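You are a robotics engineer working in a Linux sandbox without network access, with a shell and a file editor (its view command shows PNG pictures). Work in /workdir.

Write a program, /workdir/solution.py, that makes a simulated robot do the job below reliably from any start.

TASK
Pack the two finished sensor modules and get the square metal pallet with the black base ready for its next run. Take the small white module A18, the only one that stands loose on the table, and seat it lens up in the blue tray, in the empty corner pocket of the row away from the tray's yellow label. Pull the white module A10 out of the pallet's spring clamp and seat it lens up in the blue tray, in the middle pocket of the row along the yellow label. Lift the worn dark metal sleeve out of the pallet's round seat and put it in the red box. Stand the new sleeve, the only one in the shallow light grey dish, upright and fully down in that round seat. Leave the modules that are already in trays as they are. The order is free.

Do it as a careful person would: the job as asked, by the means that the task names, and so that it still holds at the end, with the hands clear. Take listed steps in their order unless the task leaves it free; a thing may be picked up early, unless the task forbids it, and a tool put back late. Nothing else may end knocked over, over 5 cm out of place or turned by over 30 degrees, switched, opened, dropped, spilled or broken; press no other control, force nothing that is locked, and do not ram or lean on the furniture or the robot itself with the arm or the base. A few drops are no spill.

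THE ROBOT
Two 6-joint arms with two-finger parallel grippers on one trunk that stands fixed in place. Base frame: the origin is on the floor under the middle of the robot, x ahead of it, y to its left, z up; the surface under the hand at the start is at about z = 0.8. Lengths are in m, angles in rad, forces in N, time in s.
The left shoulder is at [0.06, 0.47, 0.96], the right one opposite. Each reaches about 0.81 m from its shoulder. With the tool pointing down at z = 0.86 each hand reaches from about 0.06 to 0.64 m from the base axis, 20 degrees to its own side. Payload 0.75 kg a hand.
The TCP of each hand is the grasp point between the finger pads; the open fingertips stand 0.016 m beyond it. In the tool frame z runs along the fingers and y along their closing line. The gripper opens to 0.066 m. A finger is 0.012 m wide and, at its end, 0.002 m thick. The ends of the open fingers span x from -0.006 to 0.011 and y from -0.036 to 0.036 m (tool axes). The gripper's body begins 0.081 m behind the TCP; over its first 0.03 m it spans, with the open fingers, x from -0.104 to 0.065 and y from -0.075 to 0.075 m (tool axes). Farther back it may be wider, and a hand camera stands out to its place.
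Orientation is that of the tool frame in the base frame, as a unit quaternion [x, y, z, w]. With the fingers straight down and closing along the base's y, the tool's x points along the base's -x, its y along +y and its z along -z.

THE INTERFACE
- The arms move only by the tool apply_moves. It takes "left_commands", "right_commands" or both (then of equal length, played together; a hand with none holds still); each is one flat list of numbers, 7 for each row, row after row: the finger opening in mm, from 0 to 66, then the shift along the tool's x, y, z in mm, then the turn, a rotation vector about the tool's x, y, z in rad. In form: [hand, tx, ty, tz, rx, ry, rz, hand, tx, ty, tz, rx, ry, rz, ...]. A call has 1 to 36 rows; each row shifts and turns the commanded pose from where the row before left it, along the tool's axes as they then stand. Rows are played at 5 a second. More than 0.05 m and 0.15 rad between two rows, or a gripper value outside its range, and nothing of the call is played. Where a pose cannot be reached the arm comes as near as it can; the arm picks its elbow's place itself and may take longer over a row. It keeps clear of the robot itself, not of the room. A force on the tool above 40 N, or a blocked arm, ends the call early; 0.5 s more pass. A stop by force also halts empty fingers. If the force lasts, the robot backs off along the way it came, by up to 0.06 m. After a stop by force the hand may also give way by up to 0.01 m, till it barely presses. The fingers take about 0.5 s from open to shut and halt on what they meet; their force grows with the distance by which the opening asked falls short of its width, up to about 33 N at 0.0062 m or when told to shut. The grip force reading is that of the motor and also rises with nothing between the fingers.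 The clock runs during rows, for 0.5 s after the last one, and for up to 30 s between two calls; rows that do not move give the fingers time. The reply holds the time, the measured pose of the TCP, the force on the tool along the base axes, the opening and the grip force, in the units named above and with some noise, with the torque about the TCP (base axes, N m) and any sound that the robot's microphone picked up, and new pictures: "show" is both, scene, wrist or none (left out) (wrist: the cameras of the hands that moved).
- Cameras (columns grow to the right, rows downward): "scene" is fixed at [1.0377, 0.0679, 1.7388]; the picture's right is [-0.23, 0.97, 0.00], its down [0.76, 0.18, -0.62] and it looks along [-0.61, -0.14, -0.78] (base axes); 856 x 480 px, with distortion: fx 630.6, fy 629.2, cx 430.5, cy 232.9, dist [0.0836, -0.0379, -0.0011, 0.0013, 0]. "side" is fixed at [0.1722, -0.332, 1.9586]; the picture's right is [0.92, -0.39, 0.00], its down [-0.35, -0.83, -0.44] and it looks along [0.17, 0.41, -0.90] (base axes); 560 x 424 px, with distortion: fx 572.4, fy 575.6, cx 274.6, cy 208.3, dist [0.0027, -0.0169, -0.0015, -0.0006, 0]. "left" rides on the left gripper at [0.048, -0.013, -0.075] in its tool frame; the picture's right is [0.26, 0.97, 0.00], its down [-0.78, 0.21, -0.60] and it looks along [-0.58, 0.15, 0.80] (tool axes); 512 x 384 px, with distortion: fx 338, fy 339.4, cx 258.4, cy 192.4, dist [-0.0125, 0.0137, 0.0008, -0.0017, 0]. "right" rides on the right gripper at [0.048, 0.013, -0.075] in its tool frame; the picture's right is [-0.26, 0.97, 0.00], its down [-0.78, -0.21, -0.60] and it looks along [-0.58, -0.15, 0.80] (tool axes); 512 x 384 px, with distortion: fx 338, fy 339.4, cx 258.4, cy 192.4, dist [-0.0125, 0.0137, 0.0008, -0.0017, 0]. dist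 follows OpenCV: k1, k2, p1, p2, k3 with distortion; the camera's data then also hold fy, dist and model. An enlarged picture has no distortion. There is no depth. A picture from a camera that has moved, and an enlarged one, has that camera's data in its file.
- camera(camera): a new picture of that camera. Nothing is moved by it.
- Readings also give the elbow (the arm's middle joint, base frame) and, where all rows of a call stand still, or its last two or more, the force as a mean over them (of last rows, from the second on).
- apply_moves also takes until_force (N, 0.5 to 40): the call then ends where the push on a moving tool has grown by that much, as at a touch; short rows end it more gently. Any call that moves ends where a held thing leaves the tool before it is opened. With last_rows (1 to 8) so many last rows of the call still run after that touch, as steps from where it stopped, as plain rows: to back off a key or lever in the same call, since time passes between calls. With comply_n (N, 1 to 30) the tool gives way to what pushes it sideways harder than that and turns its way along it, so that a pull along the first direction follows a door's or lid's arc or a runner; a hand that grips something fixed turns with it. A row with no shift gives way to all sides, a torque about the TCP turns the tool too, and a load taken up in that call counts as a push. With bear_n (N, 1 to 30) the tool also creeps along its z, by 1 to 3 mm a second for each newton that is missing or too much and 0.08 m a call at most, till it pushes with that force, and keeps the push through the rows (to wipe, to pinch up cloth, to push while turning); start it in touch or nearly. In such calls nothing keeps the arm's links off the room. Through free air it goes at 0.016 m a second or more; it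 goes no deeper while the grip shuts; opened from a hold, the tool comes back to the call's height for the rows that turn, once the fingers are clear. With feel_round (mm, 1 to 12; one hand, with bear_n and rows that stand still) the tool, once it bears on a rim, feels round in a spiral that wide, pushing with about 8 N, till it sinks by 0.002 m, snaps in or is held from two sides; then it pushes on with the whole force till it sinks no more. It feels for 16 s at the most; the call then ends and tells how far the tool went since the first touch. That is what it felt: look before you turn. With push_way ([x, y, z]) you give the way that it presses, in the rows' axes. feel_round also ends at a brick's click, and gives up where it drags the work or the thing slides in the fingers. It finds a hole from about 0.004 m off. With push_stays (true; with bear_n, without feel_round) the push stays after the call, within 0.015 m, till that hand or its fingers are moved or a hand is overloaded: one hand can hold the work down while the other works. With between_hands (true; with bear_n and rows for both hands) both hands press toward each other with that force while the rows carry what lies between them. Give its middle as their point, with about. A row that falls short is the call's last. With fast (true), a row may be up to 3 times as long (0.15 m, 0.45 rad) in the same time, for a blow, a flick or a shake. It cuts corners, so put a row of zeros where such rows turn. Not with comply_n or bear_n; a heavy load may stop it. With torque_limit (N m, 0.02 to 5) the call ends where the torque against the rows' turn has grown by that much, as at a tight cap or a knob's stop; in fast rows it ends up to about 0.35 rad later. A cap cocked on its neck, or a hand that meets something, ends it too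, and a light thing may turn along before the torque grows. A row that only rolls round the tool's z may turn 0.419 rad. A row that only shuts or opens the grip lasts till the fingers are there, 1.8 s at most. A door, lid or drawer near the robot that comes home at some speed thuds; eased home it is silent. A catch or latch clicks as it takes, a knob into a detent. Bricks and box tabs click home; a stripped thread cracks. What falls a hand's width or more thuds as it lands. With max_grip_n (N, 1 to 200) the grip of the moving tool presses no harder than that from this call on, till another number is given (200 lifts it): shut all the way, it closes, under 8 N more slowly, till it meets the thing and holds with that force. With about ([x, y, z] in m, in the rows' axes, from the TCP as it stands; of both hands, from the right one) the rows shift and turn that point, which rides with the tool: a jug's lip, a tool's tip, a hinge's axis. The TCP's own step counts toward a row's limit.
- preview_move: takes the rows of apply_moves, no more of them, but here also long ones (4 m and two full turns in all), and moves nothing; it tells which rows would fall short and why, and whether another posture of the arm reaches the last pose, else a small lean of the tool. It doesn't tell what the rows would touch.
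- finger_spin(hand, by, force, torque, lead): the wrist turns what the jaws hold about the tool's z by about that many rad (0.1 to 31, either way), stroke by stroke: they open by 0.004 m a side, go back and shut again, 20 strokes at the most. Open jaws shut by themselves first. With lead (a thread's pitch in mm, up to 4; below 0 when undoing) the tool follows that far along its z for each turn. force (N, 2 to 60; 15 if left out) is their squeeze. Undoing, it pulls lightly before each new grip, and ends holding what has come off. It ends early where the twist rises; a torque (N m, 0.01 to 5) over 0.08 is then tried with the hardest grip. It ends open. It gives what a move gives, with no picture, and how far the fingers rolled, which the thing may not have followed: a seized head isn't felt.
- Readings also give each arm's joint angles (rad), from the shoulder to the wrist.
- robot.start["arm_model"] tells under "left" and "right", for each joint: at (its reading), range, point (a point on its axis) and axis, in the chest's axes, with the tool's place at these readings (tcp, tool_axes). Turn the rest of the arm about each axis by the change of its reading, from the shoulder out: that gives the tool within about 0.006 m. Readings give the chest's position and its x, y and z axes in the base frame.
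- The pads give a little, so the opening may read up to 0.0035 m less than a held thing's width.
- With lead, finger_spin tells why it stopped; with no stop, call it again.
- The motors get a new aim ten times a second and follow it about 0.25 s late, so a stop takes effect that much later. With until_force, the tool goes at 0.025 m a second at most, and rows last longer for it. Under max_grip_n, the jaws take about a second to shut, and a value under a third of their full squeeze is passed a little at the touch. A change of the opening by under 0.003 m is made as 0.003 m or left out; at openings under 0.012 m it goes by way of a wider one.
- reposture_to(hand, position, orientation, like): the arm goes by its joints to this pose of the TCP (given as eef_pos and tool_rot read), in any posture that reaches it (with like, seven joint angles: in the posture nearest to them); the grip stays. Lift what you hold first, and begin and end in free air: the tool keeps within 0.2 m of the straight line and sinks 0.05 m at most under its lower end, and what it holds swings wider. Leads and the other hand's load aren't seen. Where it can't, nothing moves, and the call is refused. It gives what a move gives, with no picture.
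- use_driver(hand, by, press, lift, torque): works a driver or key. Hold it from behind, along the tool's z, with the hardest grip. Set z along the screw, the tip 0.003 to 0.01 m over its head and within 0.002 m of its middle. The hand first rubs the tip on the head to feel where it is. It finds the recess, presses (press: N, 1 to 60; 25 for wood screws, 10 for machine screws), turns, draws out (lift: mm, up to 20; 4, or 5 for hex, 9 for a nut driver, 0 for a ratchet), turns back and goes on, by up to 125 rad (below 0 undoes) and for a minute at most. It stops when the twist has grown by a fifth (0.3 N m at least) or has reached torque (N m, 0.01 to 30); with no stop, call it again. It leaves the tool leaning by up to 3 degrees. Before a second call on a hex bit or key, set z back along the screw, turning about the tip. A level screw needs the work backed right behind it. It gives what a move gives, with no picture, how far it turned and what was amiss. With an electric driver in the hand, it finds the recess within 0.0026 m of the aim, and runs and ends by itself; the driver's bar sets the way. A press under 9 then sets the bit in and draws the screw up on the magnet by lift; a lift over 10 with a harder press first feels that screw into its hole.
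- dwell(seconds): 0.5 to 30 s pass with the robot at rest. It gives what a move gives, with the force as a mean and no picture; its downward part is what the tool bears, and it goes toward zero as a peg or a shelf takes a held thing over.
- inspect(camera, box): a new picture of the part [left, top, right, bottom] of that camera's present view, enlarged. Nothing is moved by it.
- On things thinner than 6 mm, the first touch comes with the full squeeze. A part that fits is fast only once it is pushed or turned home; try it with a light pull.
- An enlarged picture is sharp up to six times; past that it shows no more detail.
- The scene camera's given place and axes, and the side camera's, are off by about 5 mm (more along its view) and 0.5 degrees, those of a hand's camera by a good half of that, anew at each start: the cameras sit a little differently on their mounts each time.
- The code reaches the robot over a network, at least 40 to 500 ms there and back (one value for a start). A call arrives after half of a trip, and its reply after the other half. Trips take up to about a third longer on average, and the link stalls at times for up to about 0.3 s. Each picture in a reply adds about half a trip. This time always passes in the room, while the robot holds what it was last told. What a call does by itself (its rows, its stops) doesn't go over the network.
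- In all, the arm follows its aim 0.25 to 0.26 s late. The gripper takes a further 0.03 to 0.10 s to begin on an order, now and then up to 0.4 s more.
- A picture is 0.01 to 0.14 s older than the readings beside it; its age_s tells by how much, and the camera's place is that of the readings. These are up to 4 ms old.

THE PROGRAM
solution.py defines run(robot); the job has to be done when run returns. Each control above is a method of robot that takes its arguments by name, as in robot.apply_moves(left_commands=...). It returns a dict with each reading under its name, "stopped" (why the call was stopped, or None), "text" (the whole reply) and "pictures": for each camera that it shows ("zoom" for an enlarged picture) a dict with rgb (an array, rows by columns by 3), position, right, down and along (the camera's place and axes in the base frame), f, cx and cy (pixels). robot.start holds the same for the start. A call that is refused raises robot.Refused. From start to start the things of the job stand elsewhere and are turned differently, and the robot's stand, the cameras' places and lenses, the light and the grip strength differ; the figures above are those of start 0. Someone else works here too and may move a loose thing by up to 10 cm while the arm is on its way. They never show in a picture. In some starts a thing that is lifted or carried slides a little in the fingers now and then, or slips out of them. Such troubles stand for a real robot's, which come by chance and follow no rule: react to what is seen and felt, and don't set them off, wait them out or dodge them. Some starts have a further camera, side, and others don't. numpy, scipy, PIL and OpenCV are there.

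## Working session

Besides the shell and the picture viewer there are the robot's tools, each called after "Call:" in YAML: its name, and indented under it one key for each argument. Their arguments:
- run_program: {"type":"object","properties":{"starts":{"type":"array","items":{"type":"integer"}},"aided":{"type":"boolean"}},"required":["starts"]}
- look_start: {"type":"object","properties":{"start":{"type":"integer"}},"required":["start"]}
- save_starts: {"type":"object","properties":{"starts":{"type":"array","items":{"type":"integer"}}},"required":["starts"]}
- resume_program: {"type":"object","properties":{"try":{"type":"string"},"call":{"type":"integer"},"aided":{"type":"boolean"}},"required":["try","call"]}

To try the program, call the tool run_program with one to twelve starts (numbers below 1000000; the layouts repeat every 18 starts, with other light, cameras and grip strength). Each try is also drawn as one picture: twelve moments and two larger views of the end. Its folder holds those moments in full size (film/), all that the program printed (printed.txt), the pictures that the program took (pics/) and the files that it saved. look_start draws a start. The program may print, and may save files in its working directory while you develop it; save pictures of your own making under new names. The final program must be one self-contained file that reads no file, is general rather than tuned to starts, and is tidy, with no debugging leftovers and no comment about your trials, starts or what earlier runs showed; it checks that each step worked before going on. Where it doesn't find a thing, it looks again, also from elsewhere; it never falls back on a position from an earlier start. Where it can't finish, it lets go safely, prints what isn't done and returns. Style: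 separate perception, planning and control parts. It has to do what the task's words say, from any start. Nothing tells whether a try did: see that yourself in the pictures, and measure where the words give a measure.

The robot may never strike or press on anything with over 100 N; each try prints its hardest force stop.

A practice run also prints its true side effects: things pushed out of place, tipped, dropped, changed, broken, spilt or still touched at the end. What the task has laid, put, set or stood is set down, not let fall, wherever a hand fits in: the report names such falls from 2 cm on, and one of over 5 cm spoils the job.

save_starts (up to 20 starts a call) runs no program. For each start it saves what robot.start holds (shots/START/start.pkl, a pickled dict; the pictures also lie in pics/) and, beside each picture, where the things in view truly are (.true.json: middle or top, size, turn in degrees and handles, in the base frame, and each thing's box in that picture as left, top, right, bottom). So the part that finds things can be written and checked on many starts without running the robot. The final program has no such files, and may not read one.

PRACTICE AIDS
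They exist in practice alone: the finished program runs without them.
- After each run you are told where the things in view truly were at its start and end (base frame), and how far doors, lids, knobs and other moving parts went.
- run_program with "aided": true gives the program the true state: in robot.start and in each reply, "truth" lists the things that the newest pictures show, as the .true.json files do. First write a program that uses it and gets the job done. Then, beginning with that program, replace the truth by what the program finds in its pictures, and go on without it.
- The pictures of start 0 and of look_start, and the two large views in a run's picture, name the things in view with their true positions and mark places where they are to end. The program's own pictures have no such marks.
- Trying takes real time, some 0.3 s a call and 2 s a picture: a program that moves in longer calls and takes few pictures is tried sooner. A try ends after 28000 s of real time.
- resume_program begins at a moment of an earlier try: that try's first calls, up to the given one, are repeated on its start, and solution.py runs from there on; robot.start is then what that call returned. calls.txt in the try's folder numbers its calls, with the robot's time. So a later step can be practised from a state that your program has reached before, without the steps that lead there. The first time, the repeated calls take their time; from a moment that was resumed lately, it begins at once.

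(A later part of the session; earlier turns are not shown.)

View /workdir/v/sc0.png

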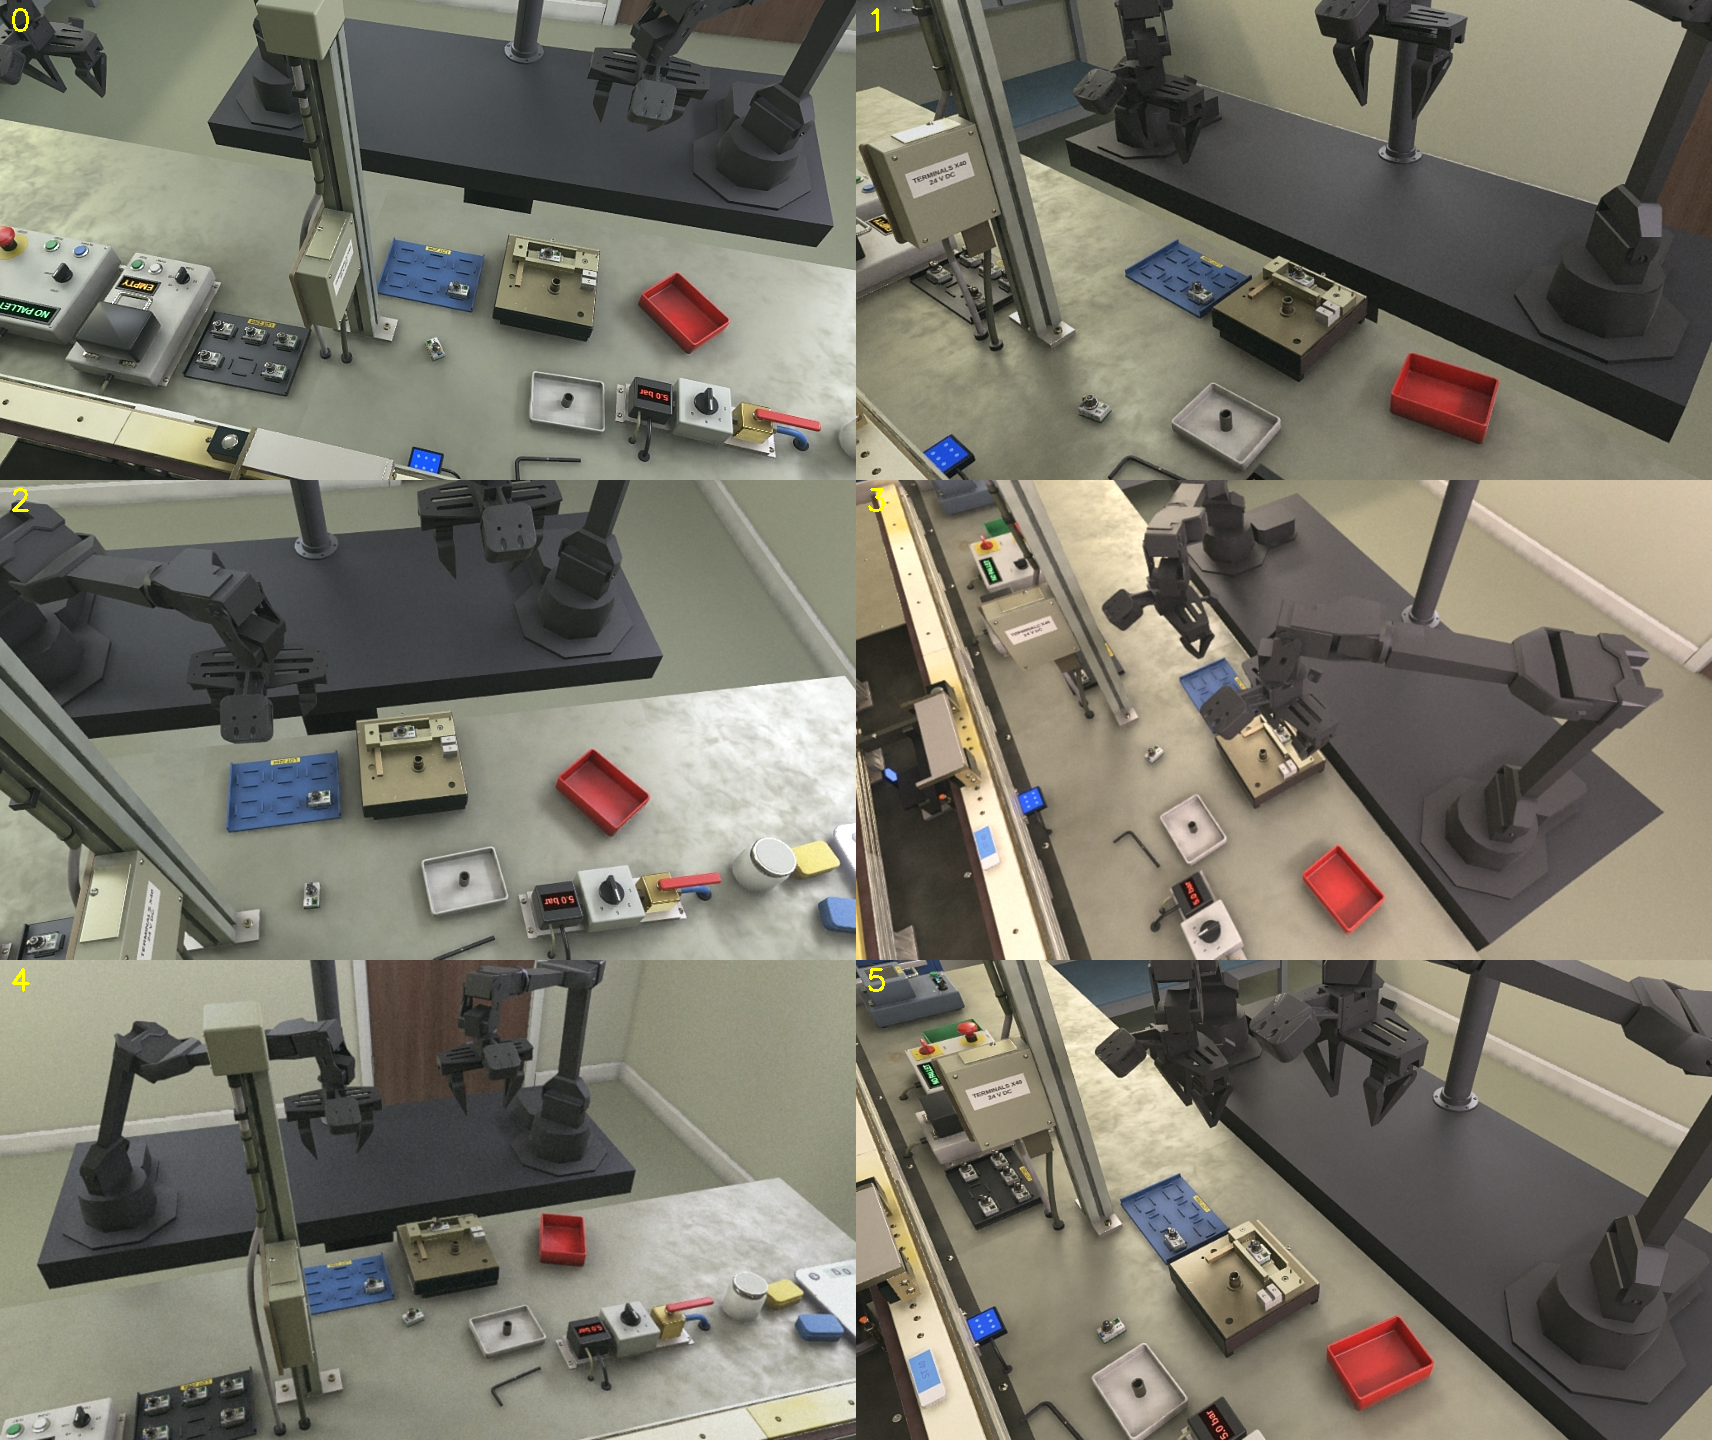

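View /workdir/v/sc1.png

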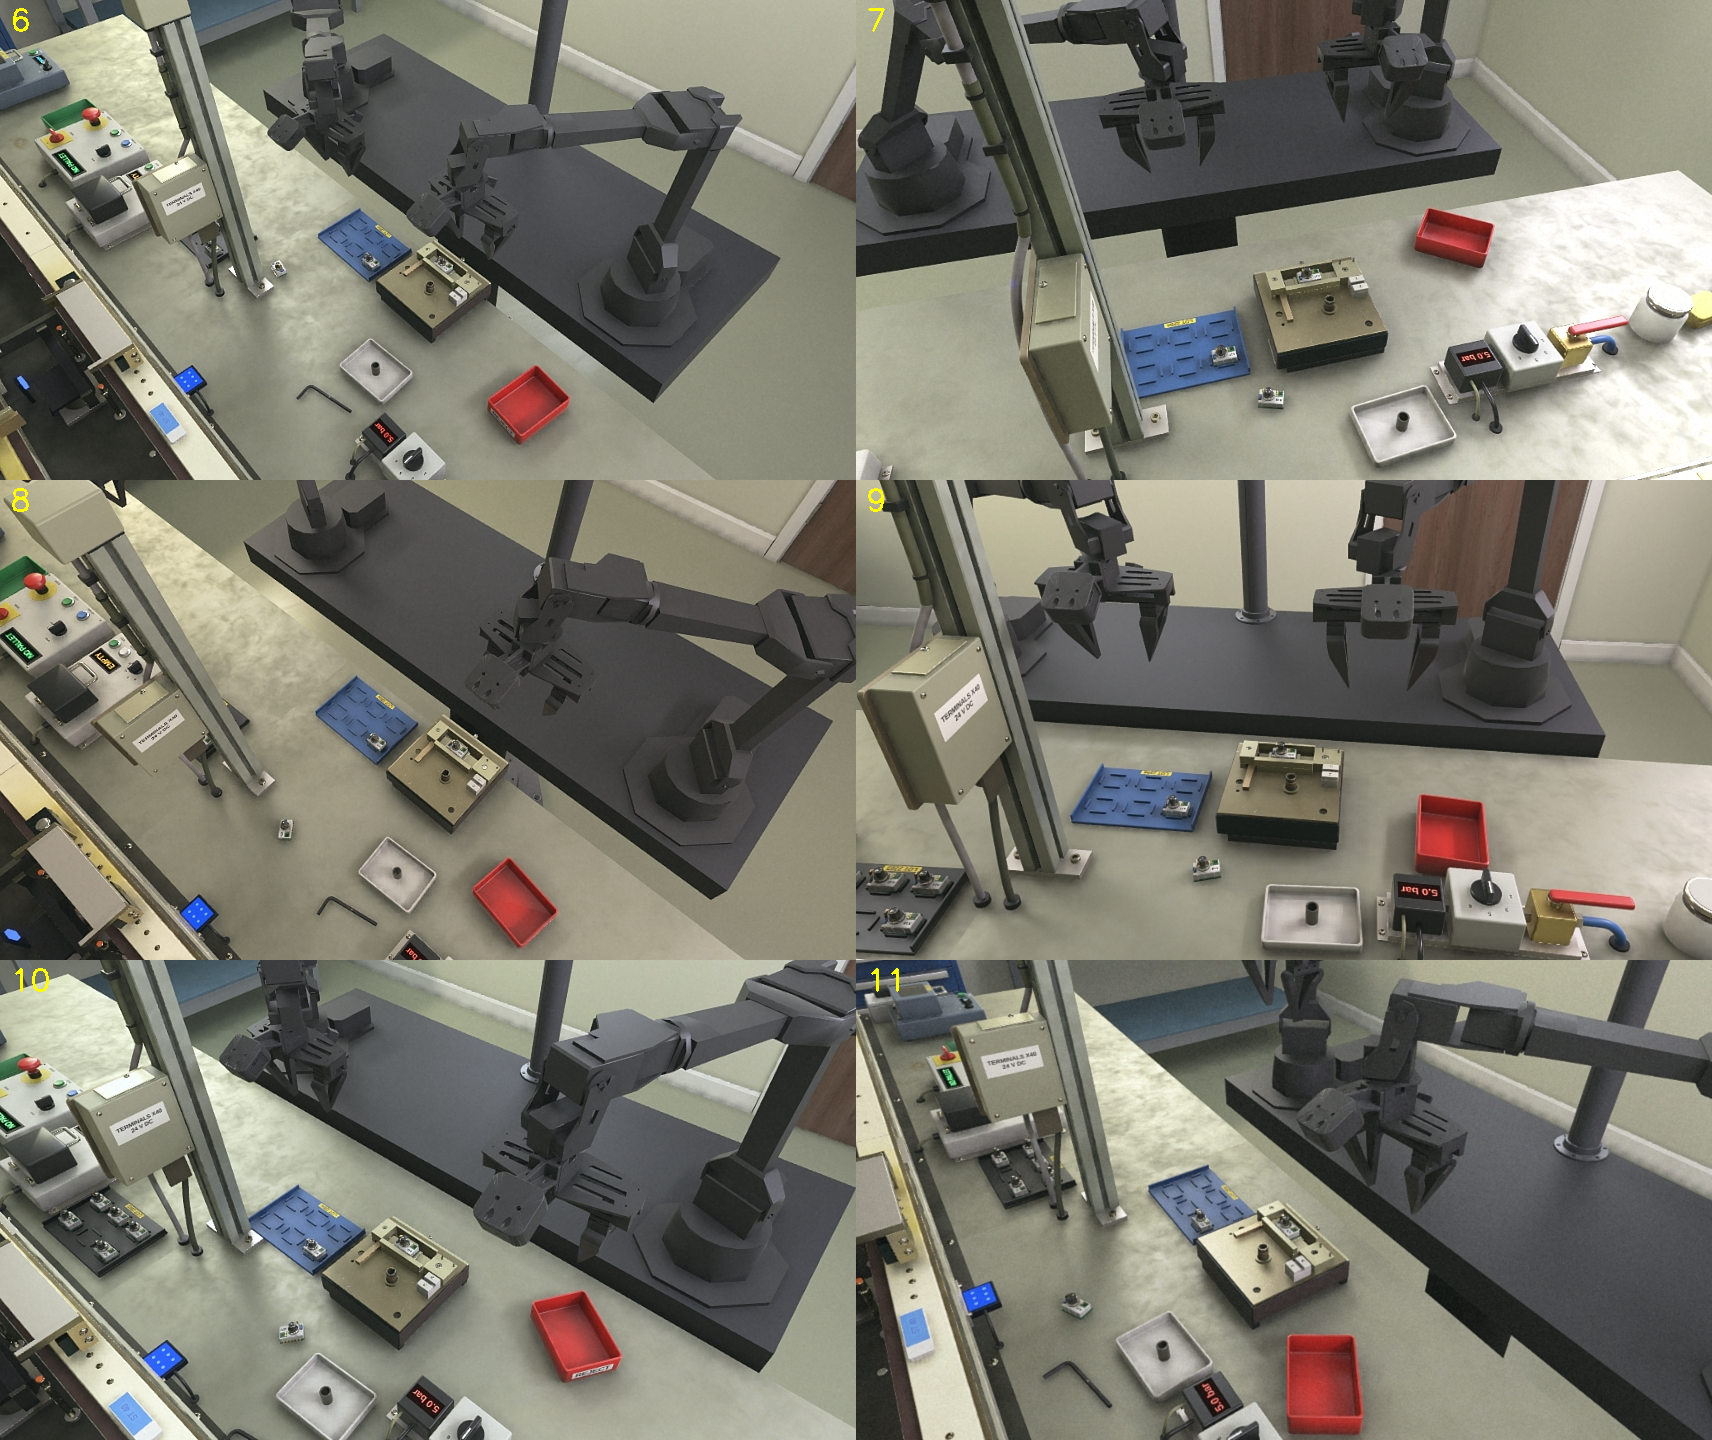

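View /workdir/v/sc2.png

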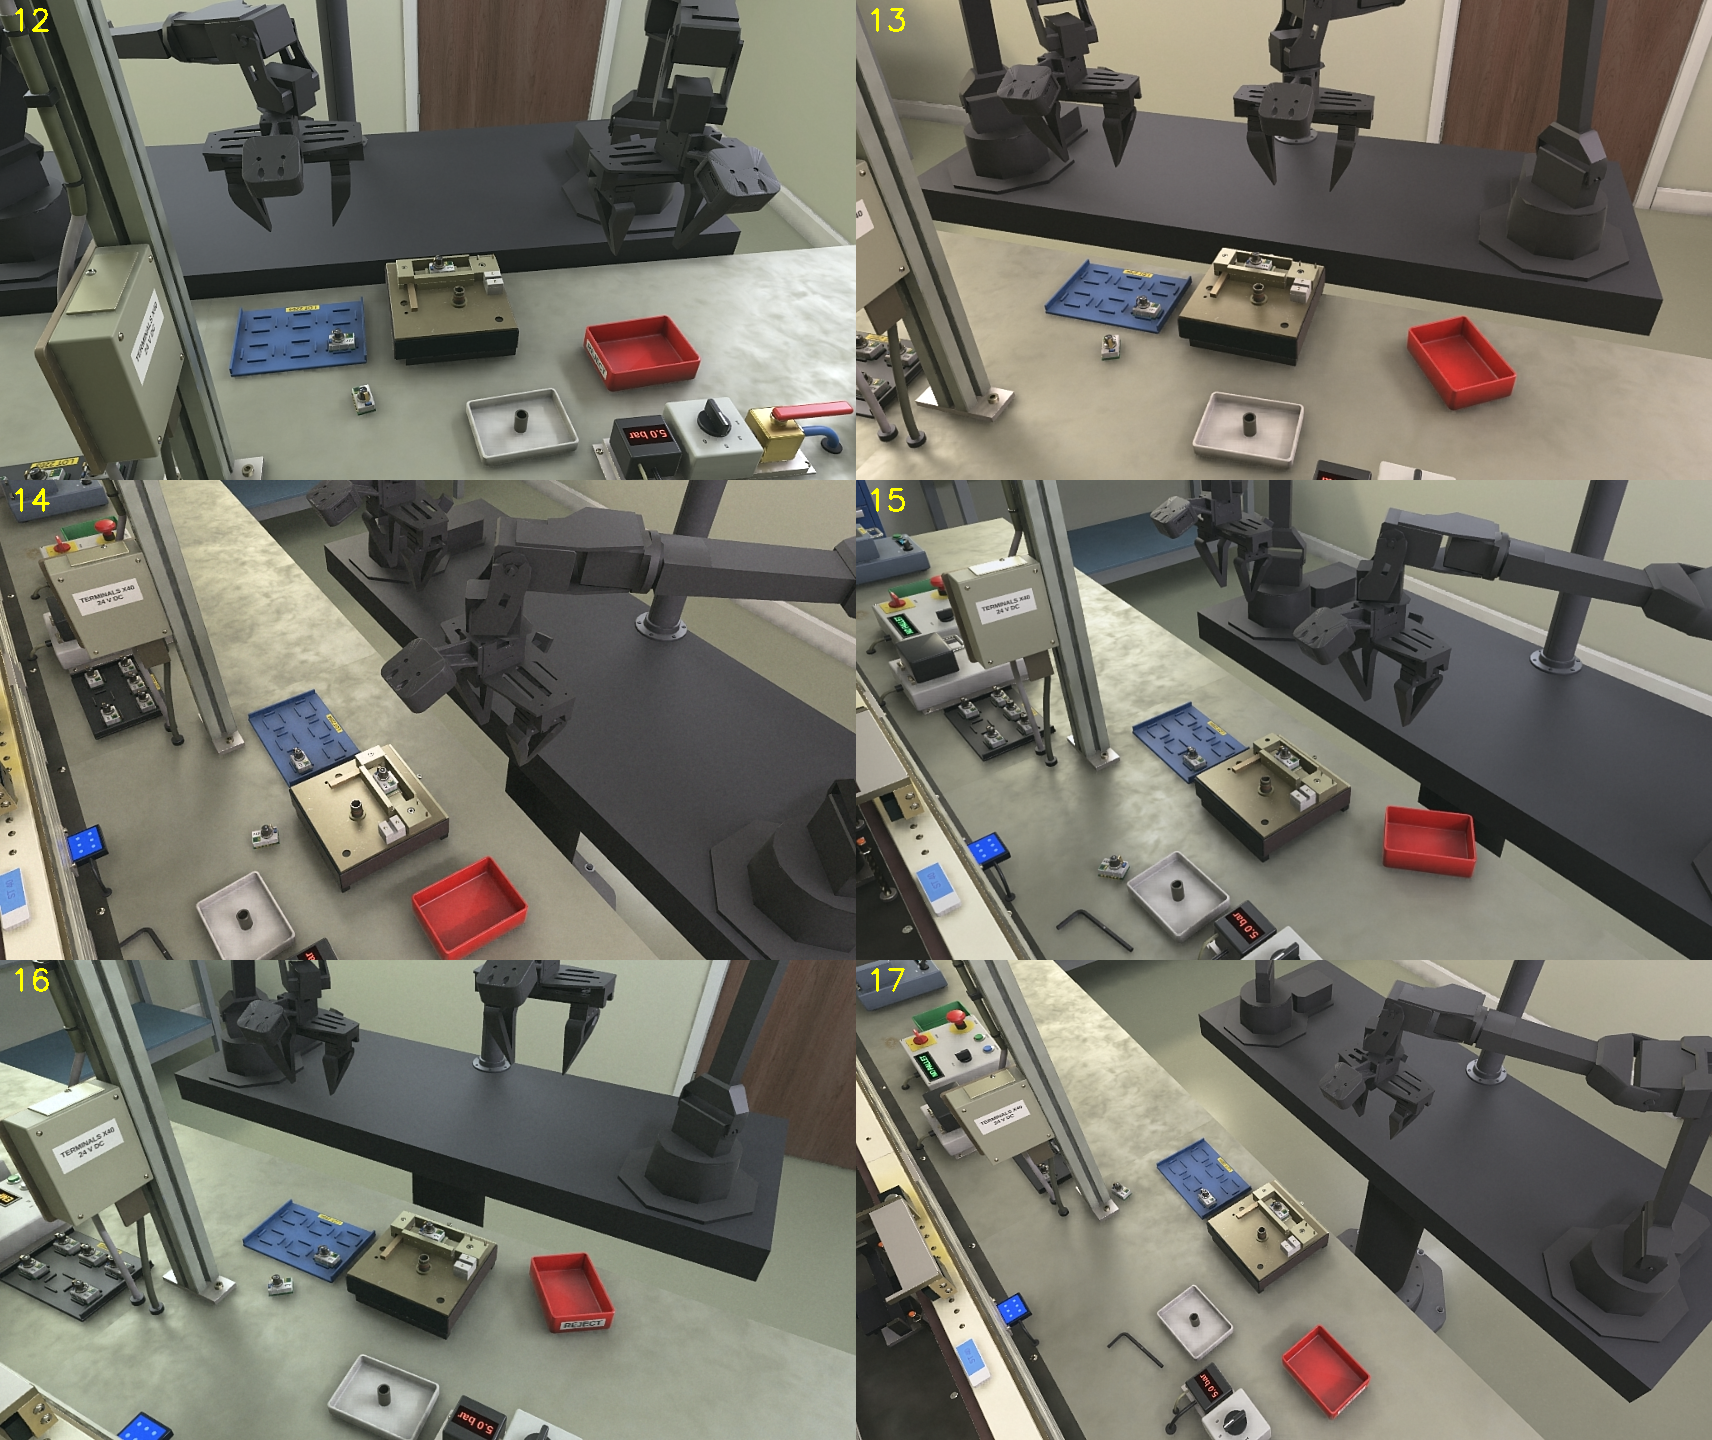

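```bash
cd /workdir; mkdir -p dev; cat > dev/base.py <<'E'
import numpy as np, pickle, math, time
from scipy.spatial.transform import Rotation as Rot
DOWN=np.diag([-1.,1,-1])
def Rz(a): return Rot.from_rotvec([0,0,a]).as_matrix()
class Arm:
    def __init__(s,robot,side):
        s.r=robot; s.side=side; s.last=robot.start
        s.p=np.array(robot.start[side+'_eef_pos'],float); s.R=Rot.from_quat(robot.start[side+'_tool_rot']).as_matrix(); s.open=66
    def meas(s):
        return np.array(s.last[s.side+'_eef_pos']),Rot.from_quat(s.last[s.side+'_tool_rot']).as_matrix()
    def go(s,p,R=None,open=None,step=0.03,hold=1,**kw):
        R=s.R if R is None else R
        if open is not None: s.open=open
        p=np.array(p,float)
        rv=Rot.from_matrix(s.R.T@R).as_rotvec()
        n=max(1,math.ceil(np.linalg.norm(p-s.p)/step),math.ceil(np.linalg.norm(rv)/0.13))
        rows=[];Rc=s.R.copy()
        for i in range(n):
            rows+= [s.open]+list(Rc.T@(p-s.p)/n*1000)+list(rv/n)
            Rc=Rc@Rot.from_rotvec(rv/n).as_matrix()
        rows+=[s.open,0,0,0,0,0,0]*hold
        s.last=s.r.apply_moves(**{s.side+'_commands':[float(x) for x in rows]},**kw)
        s.p=p; s.R=R
        m,Rm=s.meas()
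        print('go',p.round(4),'err mm',((m-p)*1000).round(1),'rot err',np.degrees(Rot.from_matrix(Rm@R.T).as_rotvec()).round(2),'F',s.last[s.side+'_wrist_force'],s.last['stopped'],'t',s.last['time'])
        return s.last
E
cat > dev/e1.py <<'E'
def run(robot):
    T={t['name']:t for t in robot.start['truth']} if isinstance(robot.start['truth'],list) else robot.start['truth']
    print(T.keys())
    L=Arm(robot,'left'); R=Arm(robot,'right')
    log=[]
    def snap(a,boxes=()):
        r=robot.camera(camera=a.side); log.append(r)
        for b in boxes: log.append(robot.inspect(camera=a.side,box=b))
    R.go([0.3,-0.35,1.1],DOWN)
    print(R.last['text'])
    pal=np.array(T['workpiece pallet']['centre'])
    L.go([pal[0],pal[1],1.0],DOWN); snap(L,[[156,92,356,242]])
    print(log[-1]['text']); print({k:(v if k!='rgb' else v.shape) for k,v in log[-1]['pictures']['zoom'].items()})
    L.go([pal[0]-0.03,pal[1],0.915],DOWN); snap(L,[[156,142,356,292]])
    L.go([pal[0]+0.02,pal[1]+0.012,0.905],DOWN); snap(L,[[156,162,356,312]])
    L.go([pal[0]+0.0,pal[1],0.93],Rz(-1.57)@DOWN); snap(L,[[156,162,356,312]])
    L.go([pal[0]+0.0,pal[1],0.98],DOWN)
    L.go([pal[0]+0.0,pal[1]-0.2,0.98],DOWN); snap(L)
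    L.go([pal[0]+0.0,pal[1]-0.2,0.90],DOWN); snap(L,[[156,162,356,312]])
    L.go([pal[0]+0.03,pal[1]-0.146,0.865],DOWN); snap(L,[[156,162,356,312]])
    L.go([pal[0]+0.03,pal[1]-0.146,0.95],DOWN)
    L.go([pal[0]+0.19,pal[1]+0.055,0.95],DOWN);snap(L)
    L.go([pal[0]+0.19,pal[1]+0.055,0.86],DOWN);snap(L,[[156,162,356,312]])
    L.go([pal[0]+0.19,pal[1]+0.055,0.95],DOWN,open=0,hold=4);snap(L)
    pickle.dump(log,open('log.pkl','wb'))
E
cat dev/base.py dev/e1.py > solution.py
```

```text
(no output)
```

Call:
run_program:
  starts: [2]
  aided: true

```text
start 2: the program ran to its end; ended at 28 s after 30 calls; force stops 0; side effects: none; picture: runs/002_start2/film.png
truly, at the start (base frame, m): sensor module middle [0.517, -0.031, 0.814], turned 176.0 degrees; blue module tray back right pocket top [0.369, -0.124, 0.805], turned -90.0 degrees; sensor module middle [0.302, 0.126, 0.872], turned -90.0 degrees; blue module tray front middle pocket top [0.315, -0.07, 0.805], turned -90.0 degrees; worn lens sleeve middle [0.353, 0.142, 0.858], turned -90.0 degrees; red reject box middle [0.418, 0.42, 0.817], turned 123.0 degrees; lens sleeve middle [0.527, 0.185, 0.815], turned -90.0 degrees; round pallet seat top [0.353, 0.142, 0.847], turned -90.0 degrees; sensor module middle [0.369, -0.016, 0.819], turned -90.0 degrees; nest jaw middle [0.312, 0.095, 0.852], slid to 0.0004 (shut 0.0, open 0.006); blue module tray middle [0.342, -0.07, 0.807], turned -90.0 degrees; workpiece pallet middle [0.332, 0.13, 0.835], turned -90.0 degrees; sensor module middle [0.529, -0.269, 0.819], turned -88.0 degrees; sleeve dish middle [0.527, 0.185, 0.808], turned -86.0 degrees; sensor module middle [0.583, -0.267, 0.819], turned -88.0 degrees; sensor module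 middle [0.53, -0.323, 0.819], turned -88.0 degrees
truly, at the end (base frame, m): sensor module middle [0.517, -0.031, 0.814], turned 176.0 degrees; blue module tray back right pocket top [0.369, -0.124, 0.805], turned -90.0 degrees; sensor module middle [0.303, 0.138, 0.872], turned -88.0 degrees; blue module tray front middle pocket top [0.315, -0.07, 0.805], turned -90.0 degrees; worn lens sleeve middle [0.353, 0.155, 0.858], turned -88.0 degrees; red reject box middle [0.418, 0.42, 0.817], turned 123.0 degrees; lens sleeve middle [0.527, 0.185, 0.815], turned -90.0 degrees; round pallet seat top [0.353, 0.155, 0.847], turned -88.0 degrees; sleeve dish middle [0.527, 0.185, 0.808], turned -86.0 degrees; pressure knob middle [0.585, 0.37, 0.866], turned to 0.0 degrees (shut -90.0, open 45.0); hex key middle [0.632, 0.17, 0.802], turned -78.0 degrees; workpiece pallet middle [0.333, 0.143, 0.835], turned -88.0 degrees; nest jaw middle [0.315, 0.108, 0.852], slid to 0.0004 (shut 0.0, open 0.006); air valve lever middle [0.585, 0.471, 0.865], turned to 0.0 degrees (shut 0.0, open 90.0); sensor module middle [0.369, -0.016, 0.819], turned -90.0 degrees; sensor module middle [0.53, -0.323, 0.819], turned -88.0 degrees
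truly, parts that move: nest jaw slides from 0 (shut) to 6 (open) mm: 0.4 at the start, 0.4 to 0.5 on the way, 0.4 at the end; trim dial turns from -90 (shut) to 90 (open) degrees: 0 at the start, 0 to 0 on the way, 0 at the end; store button slides from 0 (shut) to 3 (open) mm: -0 at the start, -0 to -0 on the way, -0 at the end; pressure knob turns from -90 (shut) to 45 (open) degrees: 0 at the start, 0 to 0 on the way, 0 at the end; air valve lever turns from 0 (shut) to 90 (open) degrees: 0 at the start, 0 to 0 on the way, 0 at the end
llet', 'sleeve dish'])
go [ 0.3  -0.35  1.1 ] err mm [ 2.9  0.  -1.4] rot err [0.34 0.34 0.  ] F [10.8, 7.2, 6.9] None t 3.0
time: 3.0
left_eef_pos: [0.2669, 0.233, 1.1642]
left_tool_rot: [0.0, 1.0, 0.004, -0.004]
left_wrist_force: [-2.4, 3.6, -4.6]
left_torque: [-0.19, -0.22, 0.02]
left_opening: 0.066
left_gripper_force: 0.0
left_joint angles: [0.853, -0.086, 0.0, 1.316, 0.002, 1.922, 0.852]
left_elbow: [0.0821, 0.445, 1.2639]
right_eef_pos: [0.3029, -0.35, 1.0986]
right_tool_rot: [0.0, 1.0, 0.003, -0.003]
right_wrist_force: [10.8, 7.2, 6.9]
right_torque: [0.04, -0.31, -0.03]
right_opening: 0.066
right_gripper_force: 0.0
right_joint angles: [0.454, -0.284, 0.0, 1.742, 0.009, 1.686, 0.454]
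right_elbow: [0.0359, -0.482, 1.265]
right joints allow a turn about the tool's z of: [2.618, -3.491]
chest position: [-0.0001, -0.0, 0.96]
chest axes: [[1.0, 0.0, 0.0], [0.0, 1.0, 0.0], [0.0, 0.0, 1.0]]
go [0.332 0.13  1.   ] err mm [0.1 3.5 7.3] rot err [-0.46 -0.34 -0.11] F [0.1, 1.7, 3.4] None t 5.1
2.55 times; it has an f, cx and cy of its own
{'position': array([0.2831, 0.1219, 1.082 ]), 'right': array([-0.2541,  0.9671, -0.0101]), 'down': array([0.7724, 0.2092, 0.5997]), 'along': array([ 0.5821,  0.1446, -0.8001]), 'f': 863.3, 'cx': 261.6, 'cy': 256.9, 'age_s': 0.015, 'rgb': (384, 512, 3)}
go [0.302 0.13  0.915] err mm [ 4.9 -0.6  6.6] rot err [-0.69 -0.46 -0.11] F [3.5, -1.9, 6.7] None t 6.9
go [0.352 0.142 0.905] err mm [-0.   1.5  1.4] rot err [-0.23 -0.23  0.  ] F [-12.8, 13.3, -1.8] None t 8.2
go [0.332 0.13  0.93 ] err mm [ -0.1   2.1 -14.6] rot err [1.38 1.05 0.44] F [-1.0, 1.1, -10.3] None t 11.8
go [0.332 0.13  0.98 ] err mm [ -1.3   1.2 -15.8] rot err [ 1.49  1.15 -0.11] F [0.6, 1.1, -9.5] None t 15.3
go [ 0.332 -0.07   0.98 ] err mm [-0.4 46.4  0.3] rot err [ 0.23 -0.23 -0.23] F [-7.6, 14.7, -1.8] None t 17.2
go [ 0.332 -0.07   0.9  ] err mm [ -1.5  48.3 -19.8] rot err [ 2.06  0.69 -0.34] F [16.7, -33.2, 0.7] None t 18.7
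go [ 0.362 -0.016  0.865] err mm [-7.6 38.3 -4.5] rot err [-0.23  0.34 -0.23] F [11.0, -27.2, 3.5] None t 20.3
go [ 0.362 -0.016  0.95 ] err mm [ -1.6  47.1 -23.3] rot err [1.83 1.26 0.11] F [-0.6, 0.5, -7.2] None t 21.9
go [0.522 0.185 0.95 ] err mm [-1.3 43.8 -0.4] rot err [-0.23  0.23  0.11] F [-23.8, 11.7, -5.8] None t 24.4
go [0.522 0.185 0.86 ] err mm [ 4.  42.8  4. ] rot err [-0.46 -0.46  0.11] F [4.5, -1.9, 5.9] None t 25.9
go [0.522 0.185 0.95 ] err mm [ -1.2  46.9 -22.9] rot err [0.8  2.52 0.23] F [0.6, 0.3, -8.5] None t 28.1
```

```bash
cd /workdir; ls runs/002_start2 runs/002_start2/pics; cut -c1-330 runs/002_start2/calls.txt | head -40
```

```text
runs/002_start2:
calls.txt
film
film.png
log.pkl
pics
printed.txt
solution.py

runs/002_start2/pics:
000_left.json
000_left.png
000_right.json
000_right.png
000_scene.json
000_scene.png
000_side.json
000_side.png
004_left.json
004_left.png
005_zoom.json
005_zoom.png
007_left.json
007_left.png
008_zoom.json
008_zoom.png
010_left.json
010_left.png
011_zoom.json
011_zoom.png
014_left.json
014_left.png
015_zoom.json
015_zoom.png
019_left.json
019_left.png
021_left.json
021_left.png
022_zoom.json
022_zoom.png
024_left.json
024_left.png
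025_zoom.json
025_zoom.png
029_left.json
029_left.png
031_left.json
031_left.png
032_zoom.json
032_zoom.png
034_left.json
034_left.png
1 3.0 s apply_moves
2 5.1 s apply_moves
3 5.2 s camera
4 5.3 s inspect
5 6.9 s apply_moves
6 6.9 s camera
7 7.0 s inspect
8 8.2 s apply_moves
9 8.3 s camera
10 8.4 s inspect
11 11.8 s apply_moves
12 11.8 s camera
13 11.9 s inspect
14 15.3 s apply_moves
15 17.2 s apply_moves
16 17.2 s camera
17 18.7 s apply_moves
18 18.8 s camera
19 18.9 s inspect
20 20.3 s apply_moves
21 20.4 s camera
22 20.4 s inspect
23 21.9 s apply_moves
24 24.4 s apply_moves
25 24.5 s camera
26 25.9 s apply_moves
27 26.0 s camera
28 26.1 s inspect
29 28.1 s apply_moves
30 28.1 s camera
```

View /workdir/runs/002_start2/film.png

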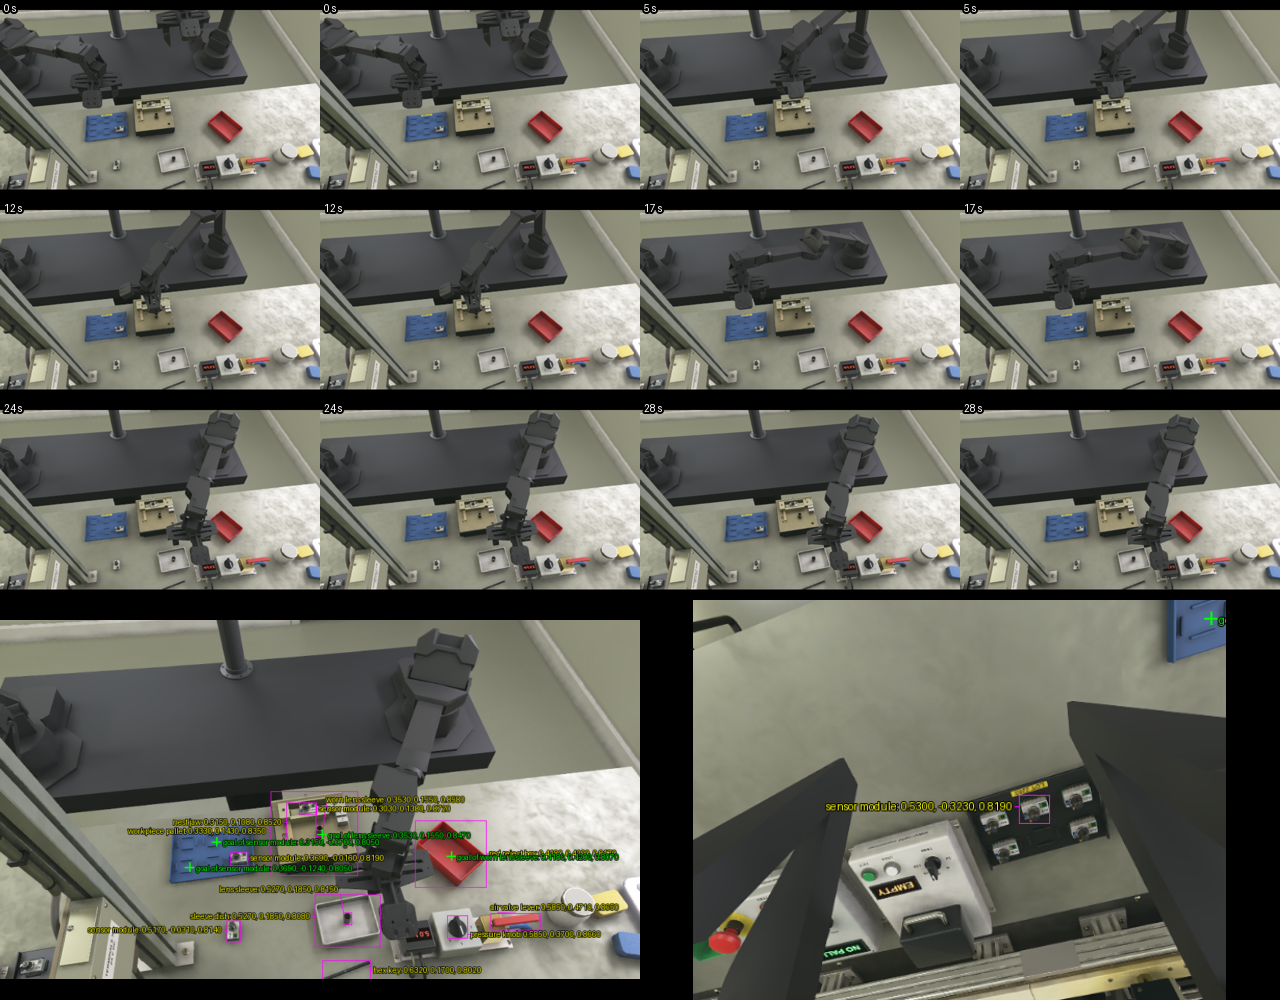

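```bash
cd /workdir; cat > dev/mont.py <<'E'
import sys,cv2,numpy as np
def mont(fs,out,cols=3,scale=1.0,labels=None):
    ims=[cv2.imread(f) if isinstance(f,str) else f for f in fs]
    h=max(i.shape[0] for i in ims); w=max(i.shape[1] for i in ims)
    o=[]
    for k,m in enumerate(ims):
        c=np.zeros((h,w,3),np.uint8); c[:m.shape[0],:m.shape[1]]=m
        c=cv2.resize(c,None,fx=scale,fy=scale,interpolation=cv2.INTER_AREA if scale<1 else cv2.INTER_CUBIC)
        lab=labels[k] if labels else (fs[k].split('/')[-1][:-4] if isinstance(fs[k],str) else str(k))
        cv2.putText(c,lab,(4,16),0,0.5,(0,255,255),1); o.append(c)
    while len(o)%cols: o.append(np.zeros_like(o[0]))
    cv2.imwrite(out,np.vstack([np.hstack(o[i:i+cols]) for i in range(0,len(o),cols)]))
if __name__=='__main__':
    mont(sys.argv[4:],sys.argv[1],int(sys.argv[2]),float(sys.argv[3]))
E
P=runs/002_start2/pics; python3 dev/mont.py v/a.png 3 1 $P/004_left.png $P/005_zoom.png $P/007_left.png $P/008_zoom.png $P/010_left.png $P/011_zoom.png $P/014_left.png $P/015_zoom.png $P/019_left.png  $P/021_left.png $P/024_left.png $P/034_left.png; python3 -c "
import pickle
l=pickle.load(open('runs/002_start2/log.pkl','rb'))
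print(l[0].keys()); print(l[0]['text']); print(l[1].keys())"
```

```text
dict_keys(['stopped', 'text', 'taken', 'truth', 'pictures'])
taken
dict_keys(['stopped', 'text', '2.55 times; it has an f, cx and cy of its own', 'truth', 'pictures'])
```

View /workdir/v/a.png

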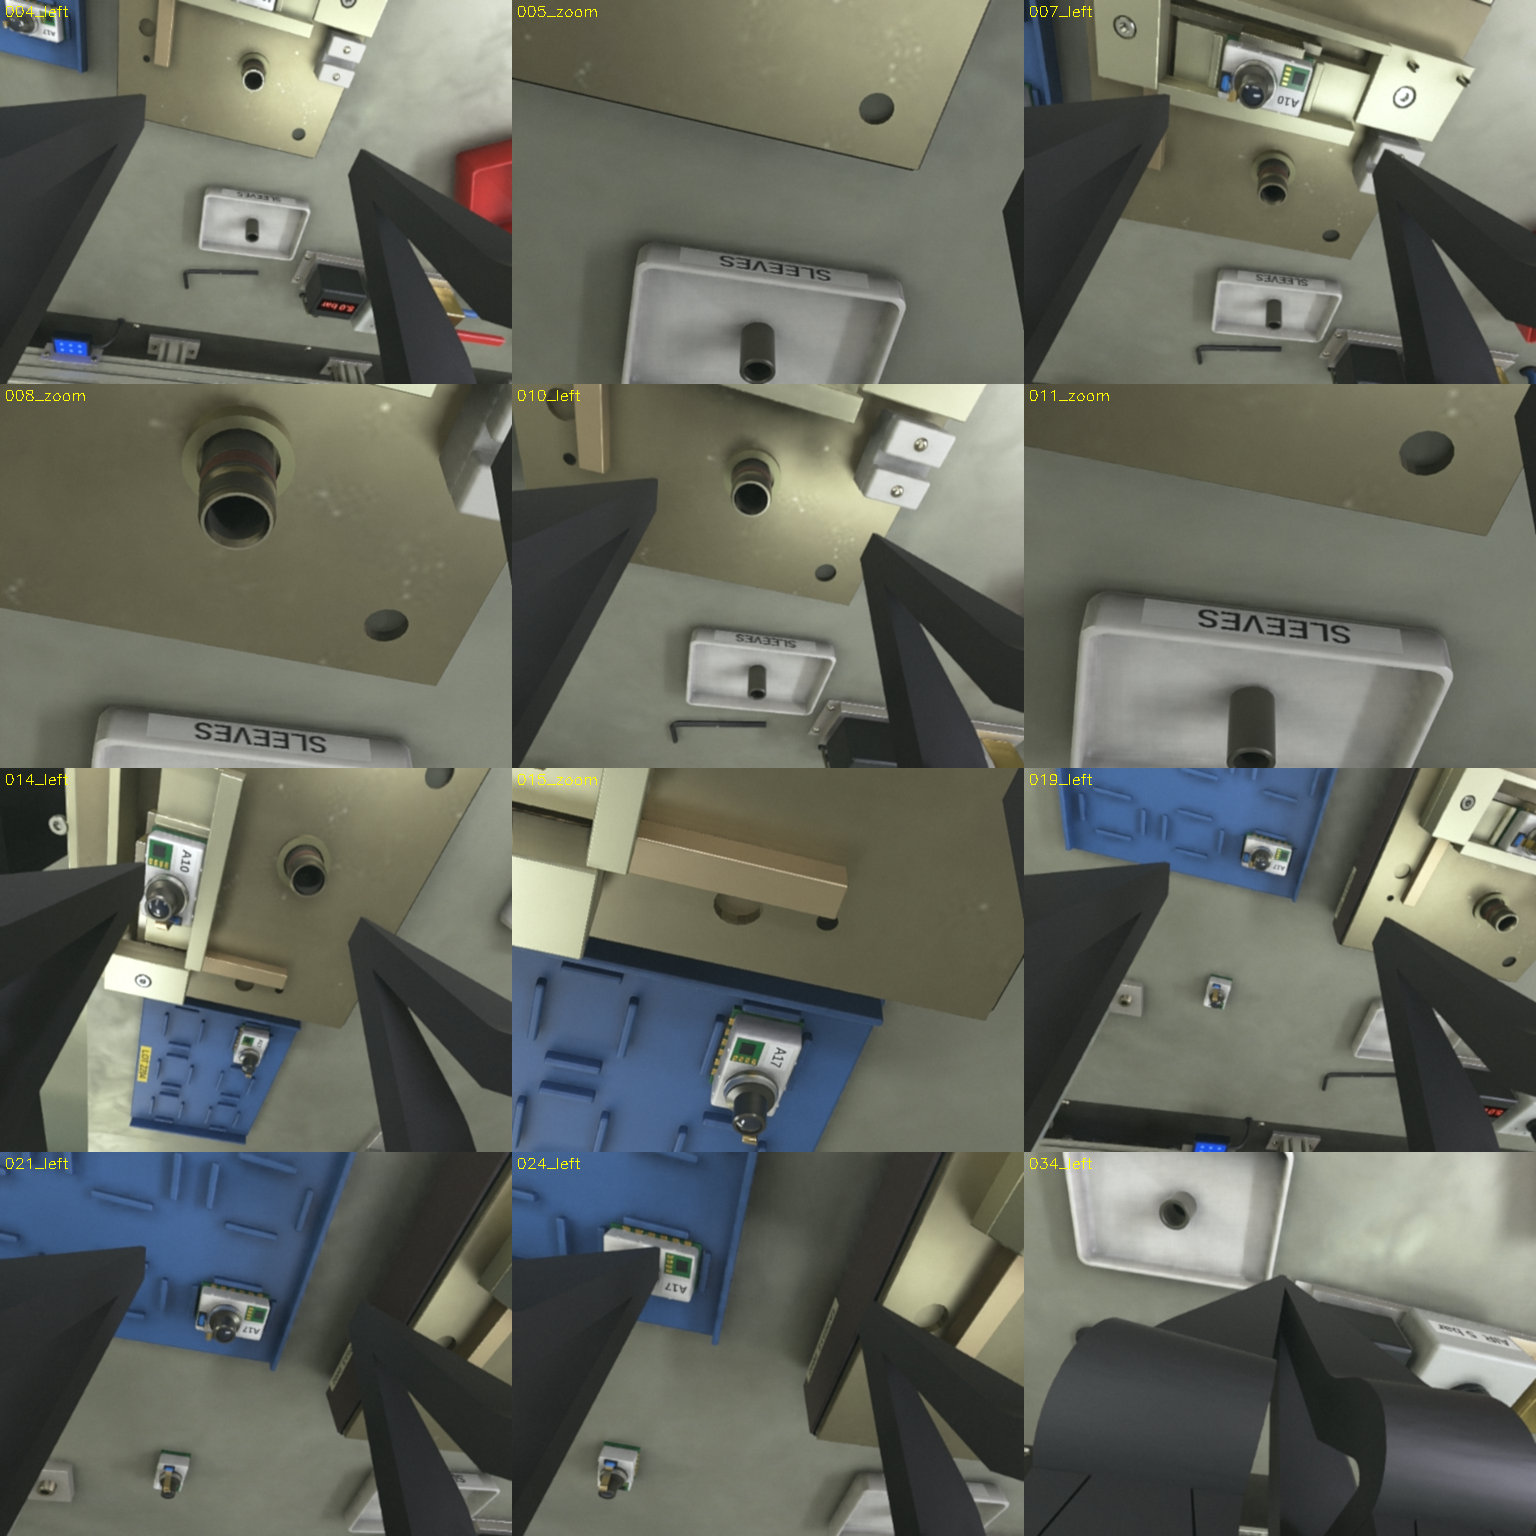

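```bash
cd /workdir; cat > dev/kin0.py <<'E'
import pickle,numpy as np
from scipy.spatial.transform import Rotation as Rot
np.set_printoptions(precision=4,suppress=True,linewidth=150)
def fk(m,q):
    T=np.eye(4); P=[];A=[]
    for i in range(7):
        a=np.array(m['axis'][i]);p=np.array(m['point'][i])
        P.append(T[:3,:3]@p+T[:3,3]);A.append(T[:3,:3]@a)
        if np.linalg.norm(a)<0.5: continue
        R=Rot.from_rotvec(a/np.linalg.norm(a)*(q[i]-m['at'][i])).as_matrix()
        M=np.eye(4);M[:3,:3]=R;M[:3,3]=p-R@p
        T=T@M
    return np.array(P),np.array(A),T[:3,:3]@np.array(m['tcp'])+T[:3,3],T[:3,:3]@np.array(m['tool_axes']).T
for i in (0,5):
  s=pickle.load(open(f'shots/{i}/start.pkl','rb'))
  for side in ('left','right'):
    m=s['arm_model'][side]
    P,A,t,R=fk(m,np.zeros(7)); print(i,side); print(np.hstack([P,A])); print(t); print(R)
E
python3 dev/kin0.py
```

```text
0 left
[[ 0.06    0.47   -0.048   0.      0.     -1.    ]
 [ 0.06    0.47   -0.      0.0001  1.      0.    ]
 [ 0.06    0.47   -0.      0.      0.      0.    ]
 [ 0.1195  0.47    0.3     0.0001  1.     -0.    ]
 [ 0.1195  0.47    0.5001 -0.     -0.     -1.    ]
 [ 0.1195  0.47    0.6     0.0001  1.     -0.    ]
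 [ 0.1194  0.47    0.7048  0.     -0.     -1.    ]]
[0.1193 0.4701 0.7998]
[[ 1.      0.0009 -0.0008]
 [-0.0009  1.      0.    ]
 [ 0.0008 -0.      1.    ]]
0 right
[[ 0.06   -0.47   -0.0481  0.      0.      1.    ]
 [ 0.06   -0.47   -0.      0.0001  1.      0.    ]
 [ 0.06   -0.47   -0.      0.      0.      0.    ]
 [ 0.1196 -0.47    0.3     0.0001  1.      0.    ]
 [ 0.1196 -0.47    0.5     0.      0.0001  1.    ]
 [ 0.1196 -0.47    0.6     0.0001  1.     -0.    ]
 [ 0.1196 -0.47    0.7048  0.0001  0.      1.    ]]
[ 0.1195 -0.47    0.7998]
[[ 1.     -0.0007 -0.0007]
 [ 0.0007  1.      0.    ]
 [ 0.0007 -0.      1.    ]]
5 left
[[ 0.06    0.47   -0.0481  0.      0.     -1.    ]
 [ 0.06    0.47    0.      0.0001  1.      0.    ]
 [ 0.06    0.47    0.      0.      0.      0.    ]
 [ 0.1196  0.47    0.3     0.0001  1.      0.    ]
 [ 0.1196  0.47    0.5    -0.     -0.     -1.    ]
 [ 0.1196  0.47    0.5999  0.0001  1.     -0.    ]
 [ 0.1196  0.47    0.7046  0.      0.     -1.    ]]
[0.1195 0.47   0.7996]
[[ 1.      0.0009 -0.0008]
 [-0.0008  1.     -0.    ]
 [ 0.0008  0.      1.    ]]
5 right
[[ 0.06   -0.47   -0.048   0.      0.      1.    ]
 [ 0.06   -0.47   -0.      0.0001  1.      0.    ]
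 [ 0.06   -0.47    0.      0.      0.      0.    ]
 [ 0.1196 -0.47    0.3     0.0001  1.     -0.    ]
 [ 0.1195 -0.47    0.5    -0.0001  0.      1.    ]
 [ 0.1196 -0.47    0.6     0.      1.     -0.    ]
 [ 0.1195 -0.47    0.7047 -0.0001  0.      1.    ]]
[ 0.1194 -0.47    0.7997]
[[ 1.     -0.0007 -0.0009]
 [ 0.0008  1.      0.    ]
 [ 0.0008 -0.      1.    ]]
```

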